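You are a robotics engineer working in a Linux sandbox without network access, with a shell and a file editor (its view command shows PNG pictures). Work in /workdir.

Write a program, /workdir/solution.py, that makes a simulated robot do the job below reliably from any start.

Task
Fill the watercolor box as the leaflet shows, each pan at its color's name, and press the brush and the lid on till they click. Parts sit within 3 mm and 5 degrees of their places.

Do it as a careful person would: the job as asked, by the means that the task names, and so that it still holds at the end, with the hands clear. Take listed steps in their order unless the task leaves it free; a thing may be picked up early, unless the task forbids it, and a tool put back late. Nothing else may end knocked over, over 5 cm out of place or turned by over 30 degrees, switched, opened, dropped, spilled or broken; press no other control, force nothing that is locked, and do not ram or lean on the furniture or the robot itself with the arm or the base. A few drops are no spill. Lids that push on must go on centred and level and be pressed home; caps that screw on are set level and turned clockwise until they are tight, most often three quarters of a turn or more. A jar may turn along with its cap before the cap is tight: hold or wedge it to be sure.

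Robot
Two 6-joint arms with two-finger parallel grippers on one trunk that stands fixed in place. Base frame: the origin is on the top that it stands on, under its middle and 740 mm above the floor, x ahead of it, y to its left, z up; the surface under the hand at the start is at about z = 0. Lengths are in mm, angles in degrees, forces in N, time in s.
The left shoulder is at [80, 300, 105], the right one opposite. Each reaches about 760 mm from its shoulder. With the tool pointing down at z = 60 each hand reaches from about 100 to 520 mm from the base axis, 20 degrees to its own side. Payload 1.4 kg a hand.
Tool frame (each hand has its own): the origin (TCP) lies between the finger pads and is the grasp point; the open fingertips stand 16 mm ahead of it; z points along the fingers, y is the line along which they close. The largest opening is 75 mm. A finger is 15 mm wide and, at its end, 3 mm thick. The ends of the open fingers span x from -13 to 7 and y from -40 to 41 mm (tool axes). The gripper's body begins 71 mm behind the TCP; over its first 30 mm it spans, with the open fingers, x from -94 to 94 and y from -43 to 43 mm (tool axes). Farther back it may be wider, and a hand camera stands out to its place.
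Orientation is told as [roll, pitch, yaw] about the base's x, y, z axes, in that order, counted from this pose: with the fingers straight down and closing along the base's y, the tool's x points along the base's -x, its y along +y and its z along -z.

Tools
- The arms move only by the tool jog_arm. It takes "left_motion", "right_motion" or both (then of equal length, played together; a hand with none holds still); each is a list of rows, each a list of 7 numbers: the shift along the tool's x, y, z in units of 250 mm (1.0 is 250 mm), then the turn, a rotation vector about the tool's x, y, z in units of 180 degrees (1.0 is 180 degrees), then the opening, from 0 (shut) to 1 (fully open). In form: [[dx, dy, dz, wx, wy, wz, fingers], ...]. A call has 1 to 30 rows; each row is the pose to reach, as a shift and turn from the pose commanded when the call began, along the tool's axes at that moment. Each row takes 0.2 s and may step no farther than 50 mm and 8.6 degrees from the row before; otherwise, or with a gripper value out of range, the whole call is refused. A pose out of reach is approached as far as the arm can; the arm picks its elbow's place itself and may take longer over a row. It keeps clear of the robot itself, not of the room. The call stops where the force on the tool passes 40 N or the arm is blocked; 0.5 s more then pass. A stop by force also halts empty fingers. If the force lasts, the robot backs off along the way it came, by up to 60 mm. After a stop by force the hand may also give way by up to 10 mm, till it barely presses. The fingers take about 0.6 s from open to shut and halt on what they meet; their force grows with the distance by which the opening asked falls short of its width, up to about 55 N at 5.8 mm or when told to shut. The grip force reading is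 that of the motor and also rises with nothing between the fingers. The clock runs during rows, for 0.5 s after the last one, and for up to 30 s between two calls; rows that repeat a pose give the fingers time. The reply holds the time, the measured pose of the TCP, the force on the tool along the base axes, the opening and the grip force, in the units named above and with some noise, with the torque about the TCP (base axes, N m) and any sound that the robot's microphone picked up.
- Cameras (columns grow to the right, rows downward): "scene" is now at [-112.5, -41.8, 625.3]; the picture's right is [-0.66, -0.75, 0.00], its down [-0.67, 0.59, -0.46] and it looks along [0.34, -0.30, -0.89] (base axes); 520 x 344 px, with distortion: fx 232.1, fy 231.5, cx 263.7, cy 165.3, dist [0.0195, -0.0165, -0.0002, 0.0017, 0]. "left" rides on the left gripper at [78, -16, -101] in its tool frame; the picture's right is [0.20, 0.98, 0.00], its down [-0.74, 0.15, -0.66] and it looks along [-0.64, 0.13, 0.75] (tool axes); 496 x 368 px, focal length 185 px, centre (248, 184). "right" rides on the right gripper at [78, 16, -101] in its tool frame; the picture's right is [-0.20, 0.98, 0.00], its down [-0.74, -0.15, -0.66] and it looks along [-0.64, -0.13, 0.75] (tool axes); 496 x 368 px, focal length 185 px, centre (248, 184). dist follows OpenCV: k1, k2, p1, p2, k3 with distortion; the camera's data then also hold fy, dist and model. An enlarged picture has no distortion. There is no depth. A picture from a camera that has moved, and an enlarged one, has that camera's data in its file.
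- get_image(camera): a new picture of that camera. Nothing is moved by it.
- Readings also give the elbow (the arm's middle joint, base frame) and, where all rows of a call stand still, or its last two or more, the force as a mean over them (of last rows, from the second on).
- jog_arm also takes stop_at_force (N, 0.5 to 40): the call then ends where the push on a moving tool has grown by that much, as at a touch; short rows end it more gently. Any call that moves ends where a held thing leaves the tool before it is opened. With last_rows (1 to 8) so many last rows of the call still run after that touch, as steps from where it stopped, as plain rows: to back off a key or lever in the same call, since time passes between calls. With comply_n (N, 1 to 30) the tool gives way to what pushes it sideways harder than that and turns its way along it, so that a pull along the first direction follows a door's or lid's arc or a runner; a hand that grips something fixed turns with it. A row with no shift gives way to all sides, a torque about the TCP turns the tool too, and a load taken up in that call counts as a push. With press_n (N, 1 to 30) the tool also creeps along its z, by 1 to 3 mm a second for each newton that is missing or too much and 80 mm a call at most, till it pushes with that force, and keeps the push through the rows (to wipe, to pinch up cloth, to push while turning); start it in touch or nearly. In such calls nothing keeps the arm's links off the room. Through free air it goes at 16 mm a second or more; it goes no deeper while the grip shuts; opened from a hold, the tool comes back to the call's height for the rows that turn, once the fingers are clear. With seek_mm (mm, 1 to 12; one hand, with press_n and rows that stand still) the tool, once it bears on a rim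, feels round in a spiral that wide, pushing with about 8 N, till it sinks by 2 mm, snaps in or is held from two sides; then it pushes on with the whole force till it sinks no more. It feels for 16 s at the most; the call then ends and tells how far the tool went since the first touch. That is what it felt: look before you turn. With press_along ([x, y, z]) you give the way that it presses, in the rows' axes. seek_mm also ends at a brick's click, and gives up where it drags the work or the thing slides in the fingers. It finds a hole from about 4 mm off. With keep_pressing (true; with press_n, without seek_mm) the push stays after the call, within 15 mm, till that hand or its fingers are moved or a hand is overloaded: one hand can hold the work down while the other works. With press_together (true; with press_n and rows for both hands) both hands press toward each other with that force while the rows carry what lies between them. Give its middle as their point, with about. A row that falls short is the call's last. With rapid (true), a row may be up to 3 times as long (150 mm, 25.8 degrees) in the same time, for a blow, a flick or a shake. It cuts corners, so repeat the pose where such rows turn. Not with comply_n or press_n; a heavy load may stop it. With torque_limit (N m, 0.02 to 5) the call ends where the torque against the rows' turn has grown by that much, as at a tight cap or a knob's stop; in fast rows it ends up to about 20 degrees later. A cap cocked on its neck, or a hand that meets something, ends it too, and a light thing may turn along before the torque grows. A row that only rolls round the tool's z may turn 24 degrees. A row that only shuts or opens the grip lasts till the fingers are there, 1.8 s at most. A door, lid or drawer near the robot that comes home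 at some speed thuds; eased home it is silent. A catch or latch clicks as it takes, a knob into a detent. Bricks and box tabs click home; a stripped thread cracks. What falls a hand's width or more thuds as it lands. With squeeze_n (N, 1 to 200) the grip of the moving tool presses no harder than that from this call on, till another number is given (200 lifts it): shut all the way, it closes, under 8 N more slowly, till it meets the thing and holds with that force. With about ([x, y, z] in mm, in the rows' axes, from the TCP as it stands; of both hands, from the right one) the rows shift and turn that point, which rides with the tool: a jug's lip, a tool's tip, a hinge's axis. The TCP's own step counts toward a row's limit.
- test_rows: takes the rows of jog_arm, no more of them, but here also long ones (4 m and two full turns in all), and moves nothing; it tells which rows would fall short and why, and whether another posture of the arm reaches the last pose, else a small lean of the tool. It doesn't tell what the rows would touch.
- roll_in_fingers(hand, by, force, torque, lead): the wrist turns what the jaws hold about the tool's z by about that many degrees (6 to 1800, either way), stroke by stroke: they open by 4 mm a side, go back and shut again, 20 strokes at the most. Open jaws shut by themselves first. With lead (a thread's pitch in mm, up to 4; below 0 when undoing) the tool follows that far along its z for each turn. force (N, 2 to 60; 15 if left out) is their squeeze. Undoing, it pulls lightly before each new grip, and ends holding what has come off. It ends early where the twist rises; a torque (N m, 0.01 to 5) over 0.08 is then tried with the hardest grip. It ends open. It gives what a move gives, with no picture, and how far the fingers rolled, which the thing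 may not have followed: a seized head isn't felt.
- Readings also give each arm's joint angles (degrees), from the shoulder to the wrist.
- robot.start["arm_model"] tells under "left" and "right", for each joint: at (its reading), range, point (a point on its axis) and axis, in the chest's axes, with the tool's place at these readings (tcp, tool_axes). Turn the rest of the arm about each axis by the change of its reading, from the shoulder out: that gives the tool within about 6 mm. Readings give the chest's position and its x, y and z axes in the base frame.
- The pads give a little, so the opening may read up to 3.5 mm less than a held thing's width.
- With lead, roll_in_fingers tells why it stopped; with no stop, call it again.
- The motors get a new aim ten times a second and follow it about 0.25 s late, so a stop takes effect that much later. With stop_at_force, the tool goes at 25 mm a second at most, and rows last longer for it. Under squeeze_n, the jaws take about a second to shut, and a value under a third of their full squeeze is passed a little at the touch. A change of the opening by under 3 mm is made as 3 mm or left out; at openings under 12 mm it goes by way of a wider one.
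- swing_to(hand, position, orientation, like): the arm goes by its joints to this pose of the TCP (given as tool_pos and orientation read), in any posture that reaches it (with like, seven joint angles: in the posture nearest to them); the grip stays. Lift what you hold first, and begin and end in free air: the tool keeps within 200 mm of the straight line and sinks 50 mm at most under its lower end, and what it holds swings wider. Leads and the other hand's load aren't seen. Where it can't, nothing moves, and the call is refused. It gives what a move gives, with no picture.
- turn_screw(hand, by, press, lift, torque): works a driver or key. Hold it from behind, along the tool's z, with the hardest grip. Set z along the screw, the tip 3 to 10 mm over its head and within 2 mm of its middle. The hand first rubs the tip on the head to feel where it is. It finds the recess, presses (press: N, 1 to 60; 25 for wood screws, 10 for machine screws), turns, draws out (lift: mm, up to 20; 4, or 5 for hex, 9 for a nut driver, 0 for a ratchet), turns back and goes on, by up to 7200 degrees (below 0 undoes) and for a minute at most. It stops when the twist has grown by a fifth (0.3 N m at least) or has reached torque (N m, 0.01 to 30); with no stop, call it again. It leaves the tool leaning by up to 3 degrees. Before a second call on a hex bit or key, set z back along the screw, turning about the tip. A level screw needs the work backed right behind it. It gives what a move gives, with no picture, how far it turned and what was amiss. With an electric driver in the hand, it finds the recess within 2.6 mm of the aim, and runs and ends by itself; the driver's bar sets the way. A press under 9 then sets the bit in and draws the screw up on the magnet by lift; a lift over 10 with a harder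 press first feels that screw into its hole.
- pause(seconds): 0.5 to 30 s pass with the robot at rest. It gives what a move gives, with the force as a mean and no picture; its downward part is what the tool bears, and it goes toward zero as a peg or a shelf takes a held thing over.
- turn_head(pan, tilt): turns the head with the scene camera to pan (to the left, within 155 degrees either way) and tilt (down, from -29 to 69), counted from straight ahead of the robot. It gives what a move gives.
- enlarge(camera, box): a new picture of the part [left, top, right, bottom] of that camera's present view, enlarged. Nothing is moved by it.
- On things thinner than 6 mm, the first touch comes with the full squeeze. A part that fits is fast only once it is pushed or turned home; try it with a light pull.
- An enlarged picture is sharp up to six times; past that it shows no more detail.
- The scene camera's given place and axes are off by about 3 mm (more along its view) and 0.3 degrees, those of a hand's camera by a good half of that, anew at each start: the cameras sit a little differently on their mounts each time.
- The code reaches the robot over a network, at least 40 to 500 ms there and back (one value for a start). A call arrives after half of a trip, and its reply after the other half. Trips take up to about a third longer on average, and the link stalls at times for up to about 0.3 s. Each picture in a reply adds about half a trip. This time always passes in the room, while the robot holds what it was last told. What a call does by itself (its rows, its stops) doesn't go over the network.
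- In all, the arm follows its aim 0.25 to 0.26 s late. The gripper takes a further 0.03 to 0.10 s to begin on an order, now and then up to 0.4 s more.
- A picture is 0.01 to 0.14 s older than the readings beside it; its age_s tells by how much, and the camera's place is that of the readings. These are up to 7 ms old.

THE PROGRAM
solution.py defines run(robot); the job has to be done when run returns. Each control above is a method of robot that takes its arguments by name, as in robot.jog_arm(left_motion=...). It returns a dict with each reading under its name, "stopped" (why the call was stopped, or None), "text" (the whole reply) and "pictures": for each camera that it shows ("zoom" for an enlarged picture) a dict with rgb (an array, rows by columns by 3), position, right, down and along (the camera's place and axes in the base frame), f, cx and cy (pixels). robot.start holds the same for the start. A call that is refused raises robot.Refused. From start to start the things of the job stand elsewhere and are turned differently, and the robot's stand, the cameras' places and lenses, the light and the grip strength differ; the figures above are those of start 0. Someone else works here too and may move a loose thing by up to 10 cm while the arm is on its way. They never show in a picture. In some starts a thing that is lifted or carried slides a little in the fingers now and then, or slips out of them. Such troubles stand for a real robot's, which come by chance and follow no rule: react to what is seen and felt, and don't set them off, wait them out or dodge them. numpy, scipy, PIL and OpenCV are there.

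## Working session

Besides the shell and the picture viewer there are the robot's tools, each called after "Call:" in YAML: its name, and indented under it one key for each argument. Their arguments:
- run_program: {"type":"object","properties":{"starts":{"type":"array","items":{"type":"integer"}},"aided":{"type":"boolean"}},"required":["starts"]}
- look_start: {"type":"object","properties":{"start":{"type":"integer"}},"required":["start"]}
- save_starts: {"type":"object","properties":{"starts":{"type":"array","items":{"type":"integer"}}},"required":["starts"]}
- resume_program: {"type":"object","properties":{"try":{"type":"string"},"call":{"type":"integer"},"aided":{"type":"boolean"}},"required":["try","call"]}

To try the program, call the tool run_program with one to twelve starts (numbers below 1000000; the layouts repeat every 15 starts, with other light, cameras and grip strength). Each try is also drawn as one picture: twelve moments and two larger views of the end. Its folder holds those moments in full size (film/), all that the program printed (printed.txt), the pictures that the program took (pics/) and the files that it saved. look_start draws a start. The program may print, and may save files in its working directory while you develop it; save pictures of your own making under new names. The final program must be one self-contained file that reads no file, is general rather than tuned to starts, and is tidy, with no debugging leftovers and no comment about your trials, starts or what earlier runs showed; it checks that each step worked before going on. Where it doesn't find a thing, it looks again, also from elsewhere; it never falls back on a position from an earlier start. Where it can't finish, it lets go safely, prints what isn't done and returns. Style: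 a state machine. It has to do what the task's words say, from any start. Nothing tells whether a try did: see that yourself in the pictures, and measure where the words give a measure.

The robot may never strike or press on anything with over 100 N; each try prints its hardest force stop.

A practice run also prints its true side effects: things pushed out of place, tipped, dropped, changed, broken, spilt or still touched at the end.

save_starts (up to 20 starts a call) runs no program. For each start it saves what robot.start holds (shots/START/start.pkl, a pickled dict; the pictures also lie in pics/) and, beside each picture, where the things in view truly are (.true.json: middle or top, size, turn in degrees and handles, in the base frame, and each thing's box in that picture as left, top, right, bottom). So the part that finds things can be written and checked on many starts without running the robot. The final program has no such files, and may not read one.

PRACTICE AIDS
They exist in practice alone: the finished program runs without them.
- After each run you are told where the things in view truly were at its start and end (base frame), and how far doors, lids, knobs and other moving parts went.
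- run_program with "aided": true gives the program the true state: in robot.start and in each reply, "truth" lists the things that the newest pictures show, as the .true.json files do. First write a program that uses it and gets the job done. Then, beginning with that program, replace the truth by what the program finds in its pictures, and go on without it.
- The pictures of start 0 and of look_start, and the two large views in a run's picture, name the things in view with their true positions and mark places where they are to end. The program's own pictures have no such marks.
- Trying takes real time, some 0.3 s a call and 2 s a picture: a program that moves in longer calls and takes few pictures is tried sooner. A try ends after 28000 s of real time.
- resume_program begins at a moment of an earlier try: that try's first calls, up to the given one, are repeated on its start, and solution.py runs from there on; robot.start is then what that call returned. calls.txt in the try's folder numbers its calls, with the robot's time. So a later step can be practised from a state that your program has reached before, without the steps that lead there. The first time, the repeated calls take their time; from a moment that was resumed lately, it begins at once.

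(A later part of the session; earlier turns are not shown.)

Call:
run_program:
  starts: [0,4]
  aided: true

```text
start 0: the program ran to its end; ended at 466 s after 270 calls; force stops 0; side effects: none; picture: runs/010_start0/film.png
truly, at the start (base frame, mm): watercolor tray middle [293.0, -309.0, 14.0], turned -90.0 degrees; yellow paint pan middle [185.0, 10.0, 7.0], turned -116.0 degrees; orange paint pan middle [109.0, -27.0, 7.0], turned -58.0 degrees; red paint pan middle [260.0, -6.0, 7.0], turned 47.0 degrees; pink paint pan middle [267.0, 71.0, 7.0], turned 133.0 degrees; purple paint pan middle [109.0, 43.0, 7.0], turned 160.0 degrees; blue paint pan middle [439.0, -116.0, 7.0], turned -81.0 degrees; teal paint pan middle [318.0, -84.0, 7.0], turned -160.0 degrees; green paint pan middle [189.0, -204.0, 7.0], turned 171.0 degrees; brown paint pan middle [224.0, -95.0, 7.0], turned 74.0 degrees; black paint pan middle [372.0, -134.0, 7.0], turned -128.0 degrees; amber vial middle [147.0, -271.0, 15.0], turned 74.0 degrees; steel water cup middle [432.0, -270.0, 14.0], turned -76.0 degrees; square mixing dish middle [419.0, 50.0, 9.0], turned -57.0 degrees; travel brush middle [430.0, -419.0, 17.0], turned -75.0 degrees; clear lid middle [208.0, -689.0, 30.0], turned 37.0 degrees
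truly, at the end (base frame, mm): watercolor tray middle [293.0, -309.0, 14.0], turned -90.0 degrees; yellow paint pan middle [324.0, -207.0, 15.0], turned 90.0 degrees; orange paint pan middle [323.0, -235.0, 15.0], turned -90.0 degrees; red paint pan middle [323.0, -265.0, 15.0], turned 90.0 degrees; pink paint pan middle [323.0, -293.0, 15.0], turned 90.0 degrees; purple paint pan middle [323.0, -322.0, 15.0], turned 90.0 degrees; blue paint pan middle [261.0, -207.0, 15.0], turned 90.0 degrees; teal paint pan middle [261.0, -235.0, 15.0], turned 90.0 degrees; green paint pan middle [262.0, -265.0, 15.0], turned -90.0 degrees; brown paint pan middle [262.0, -294.0, 15.0], turned -90.0 degrees; black paint pan middle [259.0, -325.0, 21.0], turned 90.0 degrees; amber vial middle [147.0, -271.0, 15.0], turned 74.0 degrees; steel water cup middle [324.0, -407.0, 23.0], turned -101.0 degrees; square mixing dish middle [263.0, -405.0, 17.0], turned -89.0 degrees; travel brush middle [430.0, -419.0, 17.0], turned -75.0 degrees; clear lid middle [208.0, -689.0, 30.0], turned 37.0 degrees
  0.1   0.14 -0.13] w 43.2 32.8 [-1.9 -0.2 -0.1]
 held 0.84 [-0.41  0.08 -0.49  0.34  0.11 -0.45] tool [ 2.74  0.1  24.52]
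 held 0.76 [ 0.25 -0.08 -0.12 -0.07  0.01 -0.07] tool [ 2.55  0.02 24.72]
  try0 h45 L[6. 6. 5. 5.] e[-0.14 -0.65] None 0.80 [-0.69 -0.4   0.51  0.9  -0.16  0.08] F [ 0.2 -0.2  6.1] true [ 0.   0.  -0.2]
 held 0.82 [ 0.21 -0.01  0.    0.01 -0.32  0.24] tool [ 2.35  0.01 24.79]
 end [8.0, 26.0] 0 [293.0, -309.0, 14.0] -90.0
cup 38 0.0
cup see 0.90 [-0.6  -0.39 -1.03  0.    0.15 -2.  ]
 grasp None [ 1.7   0.33 -0.87 -0.04  0.04 -0.19] w 37.0 32.9 [-0.9  0.2  0. ]
 held 0.88 [-2.03  0.12 -0.52  0.16  0.16  0.  ] tool [ 0.02 -0.22 29.31]
 held 0.96 [ 0.38  0.01 -0.31  0.07 -0.33  0.  ] tool [-0.36 -0.2  29.62]
  try0 h135 L[10. 11. 10. 10.] e[-0.77  0.32] None 0.90 [ 1.22 -0.43  1.28  0.24  0.7   0.32] F [-0.3  3.7  8.7] true [1.  0.3 1.8]
 held 0.88 [-0.14 -0.04  0.22 -0.12 -0.05 -0.  ] tool [-0.22 -0.25 29.4 ]
 end [8.0, 38.0] 3 [293.0, -309.0, 14.0] -90.0
real 723

start 4: the program ran to its end; ended at 416 s after 279 calls; force stops 0; side effects: none; picture: runs/010_start4/film.png
truly, at the start (base frame, mm): watercolor tray middle [503.0, -43.0, 14.0], turned 3.0 degrees; yellow paint pan middle [261.0, 21.0, 7.0], turned 17.0 degrees; orange paint pan middle [255.0, -67.0, 7.0], turned -18.0 degrees; red paint pan middle [92.0, 121.0, 7.0], turned -107.0 degrees; pink paint pan middle [166.0, 50.0, 7.0], turned 99.0 degrees; purple paint pan middle [213.0, -175.0, 7.0], turned 117.0 degrees; blue paint pan middle [377.0, 112.0, 7.0], turned -41.0 degrees; teal paint pan middle [298.0, 92.0, 7.0], turned 89.0 degrees; green paint pan middle [321.0, -53.0, 7.0], turned -34.0 degrees; brown paint pan middle [334.0, -215.0, 7.0], turned -112.0 degrees; black paint pan middle [316.0, 41.0, 7.0], turned -18.0 degrees; amber vial middle [285.0, 137.0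, 15.0], turned 15.0 degrees; steel water cup middle [420.0, -163.0, 14.0], turned -75.0 degrees; square mixing dish middle [105.0, -48.0, 9.0], turned 77.0 degrees; travel brush middle [605.0, 118.0, 17.0], turned -29.0 degrees; clear lid middle [785.0, -20.0, 30.0], turned 83.0 degrees
truly, at the end (base frame, mm): watercolor tray middle [504.0, -42.0, 14.0], turned 3.0 degrees; yellow paint pan middle [400.0, -17.0, 15.0], turned 3.0 degrees; orange paint pan middle [429.0, -14.0, 18.0], turned 3.0 degrees; red paint pan middle [458.0, -14.0, 15.0], turned -176.0 degrees; pink paint pan middle [487.0, -11.0, 18.0], turned -177.0 degrees; purple paint pan middle [516.0, -10.0, 15.0], turned 3.0 degrees; blue paint pan middle [377.0, 112.0, 7.0], turned -41.0 degrees; teal paint pan middle [433.0, -78.0, 15.0], turned -177.0 degrees; green paint pan middle [462.0, -75.0, 15.0], turned 4.0 degrees; brown paint pan middle [491.0, -74.0, 15.0], turned -176.0 degrees; black paint pan middle [520.0, -72.0, 15.0], turned 3.0 degrees; amber vial middle [554.0, -5.0, 23.0], turned -9.0 degrees; steel water cup middle [589.0, -7.0, 28.0], turned -54.0 degrees; square mixing dish middle [601.0, -64.0, 20.0], turned 4.0 degrees; travel brush middle [605.0, 118.0, 17.0], turned -29.0 degrees; clear lid middle [785.0, -20.0, 30.0], turned 83.0 degrees
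-0.85] None 0.68 [ 4.21  2.57  2.9   0.97  0.11 -0.61] F [-8.4 -2.8  2.2] true [-0.2  5.   5.8]
 held 0.90 [-0.56  0.01  0.24 -0.06  0.11  0.61] tool [ 6.08 -0.13 27.26]
TROUBLE Trouble('the right arm does not reach there')
cup 38 5.4
cup see 0.89 [ 0.93  0.52 -0.62  0.02 -0.34 -2.  ]
 grasp None [-1.53 -3.39 -0.97 -0.39 -0.44 -0.54] w 37.1 37.7 [0.  1.3 2.1]
 held 0.66 [ 1.3  -3.08 -0.48 -0.21  0.09  0.  ] tool [ 9.6  -0.2  30.26]
 held 0.82 [ 2.01 -0.32 -0.5  -0.1  -0.55  0.  ] tool [ 8.26 -0.55 31.83]
  try0 h135 L[-100.    5.    3. -100.] e[0.36 0.03] None 0.46 [-3.7   2.71  5.37 -0.33 -0.43 -0.  ] F [-4.8 -1.  -1.1] true [-7.5  3.5  7.8]
 held 0.73 [ 1.09 -0.23 -0.3   0.01 -0.14 -0.  ] tool [ 7.55 -0.79 32.7 ]
  try1 h135 L[-100.    5.    5.   12.] e[ 0.25 -0.05] None 0.45 [-5.66  5.13  2.54 -0.59 -0.55  0.36] F [-5.8 -2.5 -0.4] true [-10.9   5.7   5.8]
 held 0.79 [-1.42  0.32  0.4  -0.03  0.17  0.  ] tool [ 8.48 -0.45 31.56]
 end [14.0, 42.0] 0 [504.0, -42.0, 14.0] 3.0
real 702
```

```bash
cd /workdir; for s in 0 4; do grep -vE '^ held|see ' runs/010_start$s/printed.txt | sed -E 's/ +/ /g; s/None //; s/\[ /[/g; s/L\[[^]]*\]//' | cut -c1-150; done
```

```text
tips True [-1.16 -0.74 0.4 ]
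tips True [-0.22 -0.03 -2.5 ]
orange 24 0.0
 grasp [-1.67 0.53 0.61 0.24 0.07 -0.19] w 23.0 37.2 [0.8 1.1 0.6]
 try0 h225  e[-0.85 0.56] 0.73 [-0.35 -0.87 1.02 0.27 -0.69 0.1 ] F [-0.7 -0.1 5.8] true [-1. -1. -0.2]
 end [8.0, 22.0] 0 [293.0, -309.0, 14.0] -90.0
pink 24 0.0
 grasp [0.55 0.17 0.04 -0.01 0.29 0.02] w 23.0 37.4 [0.7 1.5 0.2]
 try0 h135  e[0.03 0.55] 0.70 [-0.15 -0.82 0.71 -0.63 -0.63 -0.25] F [2.9 0.3 7.1] true [-1. 0. -0.2]
 end [8.0, 22.0] 0 [293.0, -309.0, 14.0] -90.0
yellow 36 0.0
 grasp [0.88 0.43 0.69 0.1 0.35 -0.25] w 35.1 32.7 [-1. -2.5 1.6]
 try0 h315  e[-0.9 -0.42] 0.67 [-1.38 -0.07 2.44 -0.02 1.43 0.18] F [-2.7 -1.1 5.7] true [0. 0. -0.2]
 end [8.0, 22.0] 0 [293.0, -309.0, 14.0] -90.0
red 36 0.0
 grasp [0.54 -1. 0.78 0.26 0.35 0.19] w 35.1 32.8 [1. 1.9 2.2]
 try0 h135  e[0.46 0.12] 0.86 [-3.52 1.49 6.58 0.67 1.83 0.05] F [-1.1 4.7 19.8] true [-3. 2. 4.8]
 try1 h135  e[-0.75 -0.2 ] 0.84 [-0.64 0.5 1.63 0.33 1.01 0.15] F [1.5 1.7 7.8] true [0. 1. -0.2]
 end [8.0, 22.0] 0 [293.0, -309.0, 14.0] -90.0
purple 36 0.0
 grasp [0.32 -0.01 -0.95 -0.31 -0.15 -0.26] w 35.1 33.4 [-0.4 -0.5 -0.2]
 try0 h45  e[-0.23 0.72] 0.79 [-0.81 -0.27 1.54 -0.5 0.45 0.1 ] F [2.3 -2.4 8.5] true [-1. 0. -0.2]
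 end [8.0, 22.0] 0 [293.0, -309.0, 14.0] -90.0
teal 24 0.0
 grasp [1.81 1.05 0.16 -0.23 0.34 -0.1 ] w 23.2 32.7 [-0.3 0.9 0.4]
 try0 h135  e[0.98 0.1 ] 0.65 [2.56 -2. 6.42 -0.29 -1. 0.1 ] F [2.5 1.6 23.2] true [2. -1. 4.8]
 try1 h135  e[-0.44 -0.85] 0.68 [2.34 -2.01 6.56 -0.36 -1.11 0.33] F [4.6 2.3 22.2] true [2. -1. 4.8]
 try2 h225  e[-0.11 -0.05] 0.66 [1.99 1.79 6.74 0.98 -0.75 0.47] F [1.3 -0.6 25.3] true [2. 2. 5.8]
 try3 h135  e[-0.9 -0.67] 0.67 [2.21 -3.98 6.85 -0.79 -0.35 0.12] F [4. 0.5 26.7] true [2. -3. 5.8]
 end [14.0, 28.0] 0 [293.0, -309.0, 14.0] -90.0
brown 24 0.0
 grasp [1.28 0.24 -1.66 0.06 0.17 0.09] w 23.2 32.9 [-0.8 -1.3 0.2]
 try0 h45  e[0.65 -0.64] 0.70 [0.3 -0.81 0.76 -0.62 0.64 -0.06] F [2.3 -0.7 6.7] true [0. 0. -0.2]
 end [8.0, 22.0] 0 [293.0, -309.0, 14.0] -90.0
blue 36 0.0
 grasp [0.35 -0.16 -1.11 -0.39 0.09 -0.01] w 35.1 32.7 [-0.9 -0.5 0.1]
 try0 h45  e[-0.48 -0.91] 0.76 [-0.92 -0.31 0.84 -0.93 0.96 0.1 ] F [2. 0.3 6.4] true [0. -1. -0.2]
 end [8.0, 22.0] 0 [293.0, -309.0, 14.0] -90.0
green 36 0.0
 grasp [-0.35 -0.01 -1.15 0.07 0.04 0.14] w 35.1 32.8 [0.1 0.2 -0.5]
 try0 h45  e[0.14 -0.87] 0.70 [-0.51 2.25 5.27 0.39 -0.46 0.2 ] F [0.8 4.3 22.4] true [0. 3. 3.8]
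 try1 h225  e[0.78 0.86] 0.78 [-0.59 -0.12 1.79 0.37 0.77 0.03] F [-1.4 1.2 11.1] true [0. 0. 0.8]
 end [8.0, 22.0] 0 [293.0, -309.0, 14.0] -90.0
black 36 0.0
 grasp [1.84 0.42 -1.21 -0. 0.39 0.3 ] w 35.1 37.2 [-2.6 -1.8 0.3]
 try0 h45  e[0.24 0.02] 0.82 [-2.98 -2.63 6.58 -0.3 1.7 0.05] F [-0.5 -4.7 22.3] true [-2. -3. 5.8]
 try1 h135  e[-0.4 0.31] 0.48 [2.04 -3.03 3.39 -2.47 -2.63 1.02] F [-0.8 -4.2 25. ] true [2. -3. 5.8]
 try2 h135  e[-0.45 0.05] 0.80 [0.67 -2.78 5.95 -1.05 0.23 -0.06] F [0.2 -4.5 24.6] true [1. -3. 4.8]
 try3 h135  e[-0.25 -0.26] 0.80 [2.36 -2.67 6.63 -0.51 -0.12 -0.19] F [0.1 -4.5 24.5] true [2. -3. 5.8]
 end [14.0, 28.0] 0 [293.0, -309.0, 14.0] -90.0
vial 20 0.0
 grasp [4.98 -23.64 -47.17 -0.34 -0.84 98.61] w 0.0 7.9 [2.8 1. 1.2]
missed
dish 44 1.8
 grasp [1.85 0.35 0.3 0.1 0.14 -0.13] w 43.2 32.8 [-1.9 -0.2 -0.1]
 try0 h45  e[-0.14 -0.65] 0.80 [-0.69 -0.4 0.51 0.9 -0.16 0.08] F [0.2 -0.2 6.1] true [0. 0. -0.2]
 end [8.0, 26.0] 0 [293.0, -309.0, 14.0] -90.0
cup 38 0.0
 grasp [1.7 0.33 -0.87 -0.04 0.04 -0.19] w 37.0 32.9 [-0.9 0.2 0. ]
 try0 h135  e[-0.77 0.32] 0.90 [1.22 -0.43 1.28 0.24 0.7 0.32] F [-0.3 3.7 8.7] true [1. 0.3 1.8]
 end [8.0, 38.0] 3 [293.0, -309.0, 14.0] -90.0
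real 723
 
tips True [0.48 -2.06 0.1 ]
tips True [0.94 0.16 0.15]
orange 24 0.4
 grasp [-0.81 1.86 -2.04 0.06 -0.35 -0.41] w 22.9 36.1 [-1. -0.3 -0.3]
 try0 h135  e[-0.85 0.56] 0.77 [2.01 -0.89 7.14 -0.58 -1.32 -0.54] F [-4. -2.5 8.1] true [2.6 0.7 4.8]
 try1 h225  e[-0.12 0.45] 0.77 [3.09 2.73 7.18 1.18 -1.46 0.33] F [-4.6 -2.6 10.5] true [3.7 3.7 4.8]
 try2 h135  e[0.96 0.08] 0.75 [2.23 -1.41 7.03 -0.33 -0.74 -0.57] F [-4.6 -1.5 11. ] true [2.5 -0.3 4.8]
 try3 h225  e[0. -0.86] 0.75 [0.29 1.26 6.22 1.54 -0.52 -0.21] F [-4.4 -3.7 9.7] true [0.7 2.8 3.8]
 end [8.0, 28.0] 11 [503.0, -43.0, 14.0] 3.0
pink 24 1.8
 grasp [-3.38 1.18 -1.84 -0.04 -0.16 0.2 ] w 22.9 37.8 [-0.9 -1.6 0.8]
 try0 h135  e[0.03 0.89] 0.70 [1.64 -0.89 6.72 -0.12 -1.41 -0.27] F [2.6 1.1 12.7] true [1.6 0.7 4.8]
 try1 h225  e[0.53 -0.44] 0.67 [0.22 -0.54 3.89 1.39 -0.14 -0.07] F [-4.4 -3.8 7.4] true [0.7 1.8 0.8]
 end [8.0, 28.0] 11 [503.0, -43.0, 14.0] 3.0
yellow 36 0.4
 grasp [0.52 -0.9 -2.12 -0.05 -0.19 -0.13] w 34.9 37.6 [1.6 2.2 0.4]
 try0 h135  e[-0.5 -0.1] 0.69 [-1.69 0.46 1.37 -0.11 -0.59 0.03] F [0.7 0. 2.9] true [0.5 0.4 -0.2]
 end [8.0, 22.0] 0 [503.0, -43.0, 14.0] 3.0
red 36 0.4
 grasp [0.34 -0.51 0.22 -0.11 -0.06 -0.03] w 34.9 37.7 [0.7 2.8 2.9]
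 try0 h315  e[-0.18 -0.89] 0.81 [-3.53 0.13 7.05 1.01 0.8 0.53] F [4. 2.7 13.4] true [-2.4 0.5 5.8]
 try1 h225  e[0.58 -0.43] 0.80 [4.24 1.74 6.73 0.91 -1.61 0.3 ] F [-5.5 -3.4 9.7] true [5.7 2.1 4.8]
 try2 h315  e[-0.1 -0.39] 0.80 [1.22 0.44 7.06 0.56 -0.29 0.55] F [0.6 -0.1 16.6] true [2.6 0.2 5.8]
 try3 h225  e[0.05 0.25] 0.82 [1.33 1.09 7. 1.34 -0.8 0.07] F [-4.7 -1.5 19.8] true [2.6 1.2 4.8]
 end [8.0, 22.0] 0 [503.0, -43.0, 14.0] 3.0
purple 36 1.8
 grasp [-0.57 -3.57 -1.26 -0.04 -0.25 -0.07] w 34.9 37.7 [1. 0.5 0.4]
 try0 h135  e[0.97 -0.33] 0.82 [-0.7 0.67 0.9 0.23 0.09 0.03] F [2.8 2.3 2.9] true [0.7 1.3 -0.2]
 end [8.0, 22.0] 0 [503.0, -43.0, 14.0] 3.0
teal 24 0.4
 grasp [0.83 0.84 0.57 -0.03 0.07 0.09] w 22.9 38.4 [2.2 3.5 3.4]
 try0 h135  e[0.11 -0.21] 0.81 [2.52 -1.17 7.13 -0.47 -1.17 -0.21] F [-2.6 -0.8 9.2] true [3.3 0.6 4.8]
 try1 h45  e[-0.9 0.05] 0.81 [-3.4 -1.5 7.22 -0.51 -0.28 -0.12] F [1.2 1.2 16.4] true [-2.7 0.9 5.8]
 try2 h135  e[-0.69 0. ] 0.61 [1.11 -0.17 6.01 -1.02 0.47 -0.19] F [-4.2 -2.5 19.6] true [1.4 1.7 3.8]
 try3 h135  e[-0.49 0.09] 0.60 [0.77 -2.63 1.35 -1.8 0.94 0.25] F [-4.6 1.6 18. ] true [1.3 -0.3 -0.2]
 end [8.0, 22.0] 0 [503.0, -43.0, 14.0] 3.0
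brown 24 0.4
 grasp [1.95 -0.28 0.46 0.06 -0.35 -0. ] w 23.0 39.9 [-2.9 -0.5 1.3]
 try0 h45  e[0. -0.06] 0.81 [3.1 -2.29 6.9 -0.88 -0.25 -0.08] F [2. -0.3 9.6] true [2.5 -1.9 5.8]
 try1 h135  e[0. -0.7] 0.82 [-1.35 2.42 6.96 -0.32 0.97 -0.35] F [0.3 -1.9 11.2] true [-2.2 2.4 5.8]
 try2 h45  e[0.64 -0.36] 0.80 [-0.13 -0.87 0.68 -0.46 -0.38 0.09] F [3.2 1.6 5.2] true [-0.3 0.3 -0.2]
 end [8.0, 22.0] 0 [503.0, -42.0, 14.0] 3.0
TROUBLE AssertionError()
green 36 0.4
 grasp [-0.59 2.19 -2.15 -0.33 -0.07 -0.2 ] w 34.9 38.0 [1.6 0.9 3.6]
 try0 h45  e[0.77 0.58] 0.86 [-0.79 0.38 0.99 -0.82 -0.04 0.08] F [3.1 2.3 4.1] true [0.3 0.2 -0.2]
 end [8.0, 22.0] 0 [504.0, -42.0, 14.0] 3.0
black 36 1.8
 grasp [-0.12 -1.15 -0.05 0.16 0.09 -0.09] w 34.9 37.4 [1.8 3.2 5.9]
 try0 h315  e[0.34 -0.02] 0.73 [-0.86 0.35 0.61 0.47 0.76 0.1 ] F [2.3 0.4 7.4] true [0.4 0.2 -0.2]
 end [8.0, 22.0] 0 [504.0, -42.0, 14.0] 3.0
vial 20 4.0
 grasp [-3.18 -0.45 0.91 0.24 -0.03 -0.37] w 18.5 37.2 [-0.8 -1.8 -0.3]
 try0 h315  e[-0.98 0.91] 0.63 [2.57 -0.93 -0.83 1.14 -0.7 0.22] F [8.1 4.2 2.8] true [-1.3 -0. -0.2]
 end [8.0, 38.0] 0 [504.0, -42.0, 14.0] 3.0
dish 44 4.0
 grasp [-0.57 -1.36 -0.07 0.32 -0.24 -0.27] w 42.8 36.2 [-0.8 0.2 1.2]
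 try0 h135  e[0.7 -0.85] 0.68 [4.21 2.57 2.9 0.97 0.11 -0.61] F [-8.4 -2.8 2.2] true [-0.2 5. 5.8]
TROUBLE Trouble('the right arm does not reach there')
cup 38 5.4
 grasp [-1.53 -3.39 -0.97 -0.39 -0.44 -0.54] w 37.1 37.7 [0. 1.3 2.1]
 try0 h135  e[0.36 0.03] 0.46 [-3.7 2.71 5.37 -0.33 -0.43 -0. ] F [-4.8 -1. -1.1] true [-7.5 3.5 7.8]
 try1 h135  e[0.25 -0.05] 0.45 [-5.66 5.13 2.54 -0.59 -0.55 0.36] F [-5.8 -2.5 -0.4] true [-10.9 5.7 5.8]
 end [14.0, 42.0] 0 [504.0, -42.0, 14.0] 3.0
real 702
 
```

```bash
cd /workdir; ls; ls src dev runs; wc -l src/*.py dev/*.py; cat src/p1_geometry.py src/p2_pictures.py
```

```text
dev
mont.py
pics
runs
shots
solution.py
src
start0
dev:
V0.pkl
ba0.py
ba1.py
ba2.py
err1.pkl
err1.py
err2.py
err3.py
exp1.py
f1.txt
f2.txt
feas.py
kin.py
leaflets.pkl
lib.py
mk.py
t.py
util.py
views0.pkl
views1.pkl
views2.pkl
x0.py
x1.py

runs:
002_start1
003_start5
004_start0
005_start4
005_start5
006_start5
006_start7
007_start0
007_start10
008_start0
009_start0
009_start4
010_start0
010_start4

src:
p1_geometry.py
p2_pictures.py
p3_things.py
p4_outlines.py
p5_arm.py
p6_planner.py
  191 src/p1_geometry.py
  181 src/p2_pictures.py
  113 src/p3_things.py
  215 src/p4_outlines.py
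  167 src/p5_arm.py
  129 src/p6_planner.py
  106 dev/ba0.py
   28 dev/ba1.py
   31 dev/ba2.py
   30 dev/err1.py
   21 dev/err2.py
   24 dev/err3.py
   46 dev/exp1.py
   36 dev/feas.py
   41 dev/kin.py
   86 dev/lib.py
    4 dev/mk.py
    4 dev/t.py
   24 dev/util.py
  126 dev/x0.py
   15 dev/x1.py
 1618 total
"""Fill the watercolor box as its leaflet shows, and close it.

The head camera finds the things. The hand cameras then measure each part and the tray from
close by; these looks also calibrate the arms, whose readings are some degrees off. A state
machine takes one part after the other through find, plan, pick, place and check.

Lengths are in mm and angles in degrees. A pose is a 4 x 4 matrix. The frame of a thing has its
origin under its middle, on the surface that it stands on, and z upward.
"""
import functools
import itertools
from dataclasses import dataclass, field

import cv2
import numpy as np
from scipy.optimize import least_squares
from scipy.spatial.distance import cdist
from scipy.spatial.transform import Rotation

# ---------------------------------------------------------------------------------------------
# Poses
# ---------------------------------------------------------------------------------------------

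X, Y, Z = 0, 1, 2
DOWN = np.diag([-1.0, 1.0, -1.0, 1.0])  # the tool with its fingers straight down


def shift(x=0.0, y=0.0, z=0.0):
    pose = np.eye(4)
    pose[:3, 3] = x, y, z
    return pose


def turn(axis, degrees):
    """The turn about a coordinate axis; an array of angles gives an array of poses."""
    angle = np.radians(degrees)
    pose = np.zeros(np.shape(angle) + (4, 4))
    i, j = (axis + 1) % 3, (axis + 2) % 3
    pose[..., axis, axis] = pose[..., 3, 3] = 1
    pose[..., i, i] = pose[..., j, j] = np.cos(angle)
    pose[..., j, i] = np.sin(angle)
    pose[..., i, j] = -np.sin(angle)
    return pose


def flat(x, y, yaw, z=0.0):
    """The pose of a thing that stands level."""
    return shift(x, y, z) @ turn(Z, yaw)


def nudge(motion):
    """The pose for a shift and a rotation vector."""
    pose = shift(*motion[:3])
    pose[:3, :3] = Rotation.from_rotvec(motion[3:], degrees=True).as_matrix()
    return pose


def motion_of(pose):
    return np.r_[pose[:3, 3], Rotation.from_matrix(pose[:3, :3]).as_rotvec(degrees=True)]


def inverse(pose):
    return np.linalg.inv(pose)


def carry(pose, points):
    """The points, given in the frame of the pose, in the frame around it."""
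    return np.asarray(points, float) @ np.swapaxes(pose[..., :3, :3], -1, -2) + (
        pose[..., None, :3, 3] if pose.ndim > 2 else pose[:3, 3])


def yaw_of(pose):
    return float(np.degrees(np.arctan2(pose[1, 0], pose[0, 0])))


def tilt_of(pose):
    return float(np.degrees(np.arccos(np.clip(pose[2, 2], -1, 1))))


def levelled(pose, z=0.0):
    return flat(pose[0, 3], pose[1, 3], yaw_of(pose), z)


def wrap(degrees, period=360.0):
    return (degrees + period / 2) % period - period / 2


def apart(a, b):
    """The level distance between two poses."""
    return float(np.hypot(*(a[:2, 3] - b[:2, 3])))


def grid(*axes):
    return np.array(list(itertools.product(*axes)), float)


# ---------------------------------------------------------------------------------------------
# The robot's build
# ---------------------------------------------------------------------------------------------

SIDE = {"left": 1, "right": -1}
JOINT_AXES = (Z, Y, Y, Y, X, Z)
LINKS = ((20, 0, 0), (0, 0, 264), (-60, 0, 245), (0, 0, 74), (0, 0, 0), (44, 0, 166.5))
JOINT_LOW = np.array([-148.0, -88.0, 22.0, -88.0, -88.0, -118.0])
JOINT_HIGH = np.array([148.0, 118.0, 175.0, 88.0, 88.0, 118.0])
OPENING = 75.0
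FINGER_REACH = 16.0  # how far the fingertips stand ahead of the TCP

# Balls (x, y, z, radius) that cover each link, in the frame of the joint before it.
LINK_BALLS = (
    [(0, 0, -60, 50), (20, 0, 0, 52)],
    [(0, 0, z, 40) for z in (50, 95, 140, 185, 225)] + [(0, 0, 264, 50)],
    [(-45, 0, 8, 48)] + [(-60, 0, z, 38) for z in (60, 100, 140, 180, 215)],
    [(0, 0, 0, 44), (0, 0, 38, 42), (-48, 0, 74, 42), (18, 0, 74, 34)],
    [(0, 0, 25, 33), (0, 0, 58, 33)],
)
POLE_BALLS = np.array([(0, 0, 10, 52)] + [(-0.3 * z, 0, z, 30) for z in range(50, 500, 30)])


def arm_base(hand):
    return shift(60, 300 * SIDE[hand], 105)


def joint_frames(hand, joints):
    """The frames of the six joints and of the tool; also for an array of postures."""
    joints = np.asarray(joints, float)
    frames, pose = [], arm_base(hand)
    for i, (axis, link) in enumerate(zip(JOINT_AXES, LINKS)):
        frames.append(pose @ turn(axis, joints[..., i]))
        pose = frames[-1] @ shift(*link)
    return frames + [pose]


def tool_pose(hand, joints):
    return joint_frames(hand, joints)[-1]


def joints_for(hand, pose):
    """The elbow-up posture for a tool pose (or an array of them); NaN where it is too far."""
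    wrist = pose[..., :3, 3] - 44 * pose[..., :3, 0] - 166.5 * pose[..., :3, 2]
    wrist = wrist - arm_base(hand)[:3, 3]
    swing = np.arctan2(wrist[..., 1], wrist[..., 0])
    axes = turn(Z, -np.degrees(swing)) @ pose
    pitch = np.arctan2(axes[..., 0, 2], axes[..., 2, 2]) % (2 * np.pi)
    out = np.hypot(wrist[..., 0], wrist[..., 1]) - 20 - 74 * np.sin(pitch)
    up = wrist[..., 2] - 74 * np.cos(pitch)
    upper, fore = 264.0, np.hypot(60, 245)
    cosine = (out ** 2 + up ** 2 - upper ** 2 - fore ** 2) / (2 * upper * fore)
    bend = np.arccos(np.where(abs(cosine) <= 1, cosine, np.nan))
    shoulder = np.arctan2(out, up) - np.arctan2(fore * np.sin(bend), upper + fore * cosine)
    elbow = bend + np.arctan2(60, 245)
    return np.degrees(np.stack([
        swing, shoulder, elbow, pitch - shoulder - elbow,
        -np.arcsin(np.clip(axes[..., 1, 2], -1, 1)),
        np.arctan2(axes[..., 1, 0], axes[..., 1, 1])], -1))


def joint_room(joints):
    """How far the posture keeps from the nearest joint limit; below zero if out of reach."""
    room = np.minimum(joints - JOINT_LOW, JOINT_HIGH - joints).min(-1)
    return np.nan_to_num(room, nan=-100.0)


@functools.lru_cache(maxsize=64)
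def hand_balls(hand, width):
    """Balls that cover the gripper, its fingers and its camera, in the tool's frame."""
    balls = [(x, y, -74, 19) for x in (-76, -43, -10) for y in (-26, 0, 26)]
    balls += [(92, -17 * SIDE[hand], -110, 20), (60, -14 * SIDE[hand], -112, 10),
              (25, -8 * SIDE[hand], -115, 10)]
    # At each height over the fingertip: its thickness, and how far back it spans.
    for height, thick, back in ((0, 3, -5.5), (3, 3.5, -8), (6, 4, -10), (10, 4.6, -13),
                                (14, 5.2, -16), (19, 6, -20), (25, 7, -25), (33, 9.5, -32),
                                (43, 13, -41), (55, 17, -56), (70, 24, -92)):
        radius = thick / 2
        count = 1 + int(np.ceil((12 - back - thick) / (thick + 2)))
        front = 5.5 + min(height, 6) * 0.2 + height * 0.04
        for x in np.linspace(back + radius, front - radius, count):
            for side in (1, -1):
                balls.append((x, side * (width / 2 + radius),
                              FINGER_REACH - max(height, radius), radius))
    return np.array(balls, float)


def body_balls(frames, tool_balls):
    """The middles and radii of all balls of an arm, from the frames of its joints and tool."""
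    groups = [np.array(balls, float) for balls in LINK_BALLS] + [tool_balls]
    middles = [carry(frame, balls[:, :3])
               for frame, balls in zip(frames[:5] + frames[6:], groups)]
    return np.concatenate(middles, -2), np.concatenate([balls[:, 3] for balls in groups])


# ---------------------------------------------------------------------------------------------
# Pictures
# ---------------------------------------------------------------------------------------------

class View:
    """A picture without distortion, with its lens and the pose that was read for its camera."""

    def __init__(self, rgb, lens, camera):
        self.rgb = rgb
        self.focal, self.middle = lens[0], np.array(lens[1:], float)
        self.camera = camera
        self.size = np.array(rgb.shape[1::-1])
        self.layers = {}

    @classmethod
    def of(cls, picture):
        axes = np.array([picture["right"], picture["down"], picture["along"]], float).T
        camera = shift(*picture["position"])
        camera[:3, :3] = Rotation.from_matrix(axes).as_matrix()
        rgb, lens = np.ascontiguousarray(picture["rgb"]), [picture[k] for k in ("f", "cx", "cy")]
        if picture.get("dist") is not None:
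            ideal = np.array([[lens[0], 0, lens[1] - 0.5], [0, lens[0], lens[2] - 0.5], [0, 0, 1]])
            real = ideal.copy()
            real[1, 1] = picture.get("fy", lens[0])
            rgb = cv2.undistort(rgb, real, np.array(picture["dist"], float), None, ideal)
        return cls(rgb, lens, camera)

    @classmethod
    def joined(cls, views):
        """One picture from overlapping enlargements of the same view."""
        focal = views[0].focal
        low = np.min([-v.middle * focal / v.focal for v in views], 0)
        high = np.max([(v.size - v.middle) * focal / v.focal for v in views], 0)
        size = tuple(int(n) for n in high - low)
        total, weights = np.zeros(size[::-1] + (3,), np.float32), np.zeros(size[::-1], np.float32)
        for view in views:
            scale = focal / view.focal
            offset = (0.5 - view.middle) * scale - low - 0.5
            warp = np.array([[scale, 0, offset[0]], [0, scale, offset[1]]])
            ramps = [np.minimum(np.arange(n), np.arange(n)[::-1]) + 0.01 for n in view.size]
            weight = cv2.warpAffine(np.outer(ramps[1], ramps[0]).astype(np.float32), warp, size)
            total += weight[..., None] * cv2.warpAffine(
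                view.rgb, warp, size, flags=cv2.INTER_CUBIC, borderMode=cv2.BORDER_REPLICATE)
            weights += weight
        rgb = total / np.maximum(weights, 1e-9)[..., None]
        return cls(np.clip(rgb + 0.5, 0, 255).astype(np.uint8), (focal, *-low), views[0].camera)

    def pixels(self, points):
        """Where points, given in the camera's frame, show."""
        return self.middle + self.focal * points[..., :2] / np.maximum(points[..., 2:], 1.0)

    def show(self, points):
        """Where points, given in the base frame, show."""
        return self.pixels(carry(inverse(self.camera), points))

    def holds(self, pixels, border=0.0):
        return ((pixels >= border) & (pixels <= self.size - border)).all(-1)

    def on_level(self, pixels, z):
        """The points at height z that show at these pixels."""
        rays = (np.asarray(pixels, float) - self.middle) / self.focal
        rays = np.concatenate([rays, np.ones(rays.shape[:-1] + (1,))], -1) @ self.camera[:3, :3].T
        eye = self.camera[:3, 3]
        return eye + rays * (z - eye[2]) / np.minimum(rays[..., 2:], -1e-3)

    def layer(self, kind, blur=0.8):
        """The picture with even noise: all of its "colour", or one channel for "white" or "red"."""
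        if (kind, blur) not in self.layers:
            roots = np.sqrt(self.rgb.astype(np.float32) + 5)
            red, green, blue = cv2.split(roots)
            image = {"colour": roots, "red": red - green,
                     "white": np.minimum(np.minimum(red, green), blue)}[kind]
            self.layers[kind, blur] = cv2.GaussianBlur(image, (0, 0), blur)
        return self.layers[kind, blur]


def rise(layer, difference):
    """How much an edge stands out; in colour it may rise or fall."""
    return np.sqrt((difference ** 2).mean(-1)) if layer == "colour" else difference


def sample(image, pixels):
    """The image's values at an array of pixels of any shape."""
    where = (np.clip(pixels, -1e4, 1e4).reshape(-1, 2) - 0.5).astype(np.float32)
    count = len(where)
    where = np.pad(where, ((0, -count % 512 or 512), (0, 0))).reshape(-1, 512, 2)
    values = cv2.remap(image, where, None, cv2.INTER_LINEAR, borderMode=cv2.BORDER_REPLICATE)
    return values.reshape((-1,) + image.shape[2:])[:count].reshape(
        pixels.shape[:-1] + image.shape[2:])


def robot_mask(view, arms, margin=12.0):
    """Where the robot itself may show in a picture of the head camera."""
    mask = np.zeros(view.rgb.shape[:2], np.uint8)
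    groups = [arm.balls() for arm in arms] + [(POLE_BALLS[:, :3], POLE_BALLS[:, 3])]
    rays = np.random.default_rng(0).normal(size=(60, 3))
    rays /= np.linalg.norm(rays, axis=1, keepdims=True)
    for middles, radii in groups:
        for middle, radius in zip(carry(inverse(view.camera), middles), radii):
            skin = middle + rays * (radius + margin)
            skin = skin[skin[:, 2] > 30]
            if len(skin) > 2:
                cv2.fillConvexPoly(mask, cv2.convexHull(view.pixels(skin).astype(np.int32)), 1)
    return mask


def placed(points, places):
    """The points of a level thing at each of several places (x, y, yaw)."""
    poses = turn(Z, places[:, 2])
    poses[:, :2, 3] = places[:, :2]
    return carry(poses, points)


def climb(score, place, step, rounds=7):
    """The best place (x, y, yaw) near the given one, by ever finer steps, and its score."""
    moves = grid(*[(-1, -0.5, 0, 0.5, 1)] * 3) * step
    for i in range(rounds):
        places = place + moves * 0.55 ** i
        scores = score(places)
        place = places[scores.argmax()]
    return place, float(scores.max())


# ---------------------------------------------------------------------------------------------
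# The leaflet's stand, the one tall thing that the arms have to get round
# ---------------------------------------------------------------------------------------------

LEAFLET_WIDTH, LEAFLET_HEIGHT, LEAFLET_LEAN = 420.0, 297.0, 30.0
LEAFLET_SHEET = turn(X, 90 - LEAFLET_LEAN)  # x along its foot, y up the sheet, z out of its face


def leaflet_points(inset):
    """Points along the sheet's four edges, moved inward by inset."""
    steps = np.linspace(0.03, 0.97, 16)
    xs, ys = (steps - 0.5) * LEAFLET_WIDTH, steps * LEAFLET_HEIGHT
    side = LEAFLET_WIDTH / 2 - inset
    return carry(LEAFLET_SHEET, np.vstack([
        grid(xs, (inset, LEAFLET_HEIGHT - inset), (0,)), grid((-side, side), ys, (0,))]))


def find_leaflet(views, masks):
    """The pose of the sheet's foot: where its outline parts bright paper from darker things."""
    face = carry(LEAFLET_SHEET, grid(np.linspace(-190, 190, 9), np.linspace(20, 277, 7), (0,)))
    papers = []
    for view, mask in zip(views, masks):
        rgb = cv2.GaussianBlur(view.rgb.astype(np.float32), (0, 0), 0.7)
        table = table_colour(view, mask)
        paper = np.clip(((rgb / table).min(2) - 1.05) / 0.2, 0, 1).astype(np.float32)
        papers.append((view, paper, 1 - mask.astype(np.float32)))

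    def scorer(inset):
        def score(places):
            total = 0
            inner, outer, middle = (placed(points, places) for points in
                                    (leaflet_points(inset), leaflet_points(-inset), face))
            for view, paper, free in papers:
                pixels = [view.show(points) for points in (inner, outer, middle)]
                seen = [sample(free, p) * view.holds(p) for p in pixels]
                values = [sample(paper, p) for p in pixels]
                total = total + (seen[0] * seen[1] * (1.5 * values[0] - values[1] - 0.5)).mean(1)
                total = total + (seen[2] * (values[2] - 0.5)).mean(1)
            return total / len(papers)
        return score

    places = grid(np.arange(200, 901, 25), np.arange(-700, 701, 25), np.arange(-180, 180, 8))
    facing = np.radians(places[:, 2] - 90)
    places = places[places[:, 0] * np.cos(facing) + places[:, 1] * np.sin(facing) < 60]
    scores = np.concatenate([scorer(18)(part) for part in np.array_split(places, 30)])
    best = [climb(scorer(6), climb(scorer(14), place, (16, 16, 5), 3)[0], (8, 8, 2), 4)
            for place in places[np.argsort(-scores)[:12]]]
    place, score = max(best, key=lambda found: found[1])
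    return flat(*place), score


def table_colour(view, mask):
    """The colour of the bare top in front of the robot."""
    pixels = view.show(grid(np.arange(60, 560, 20), np.arange(-240, 241, 20), (0,)))
    pixels = pixels[view.holds(pixels) & (sample(mask, pixels) == 0)]
    return np.median(sample(view.rgb, pixels), 0).astype(np.float32)
```

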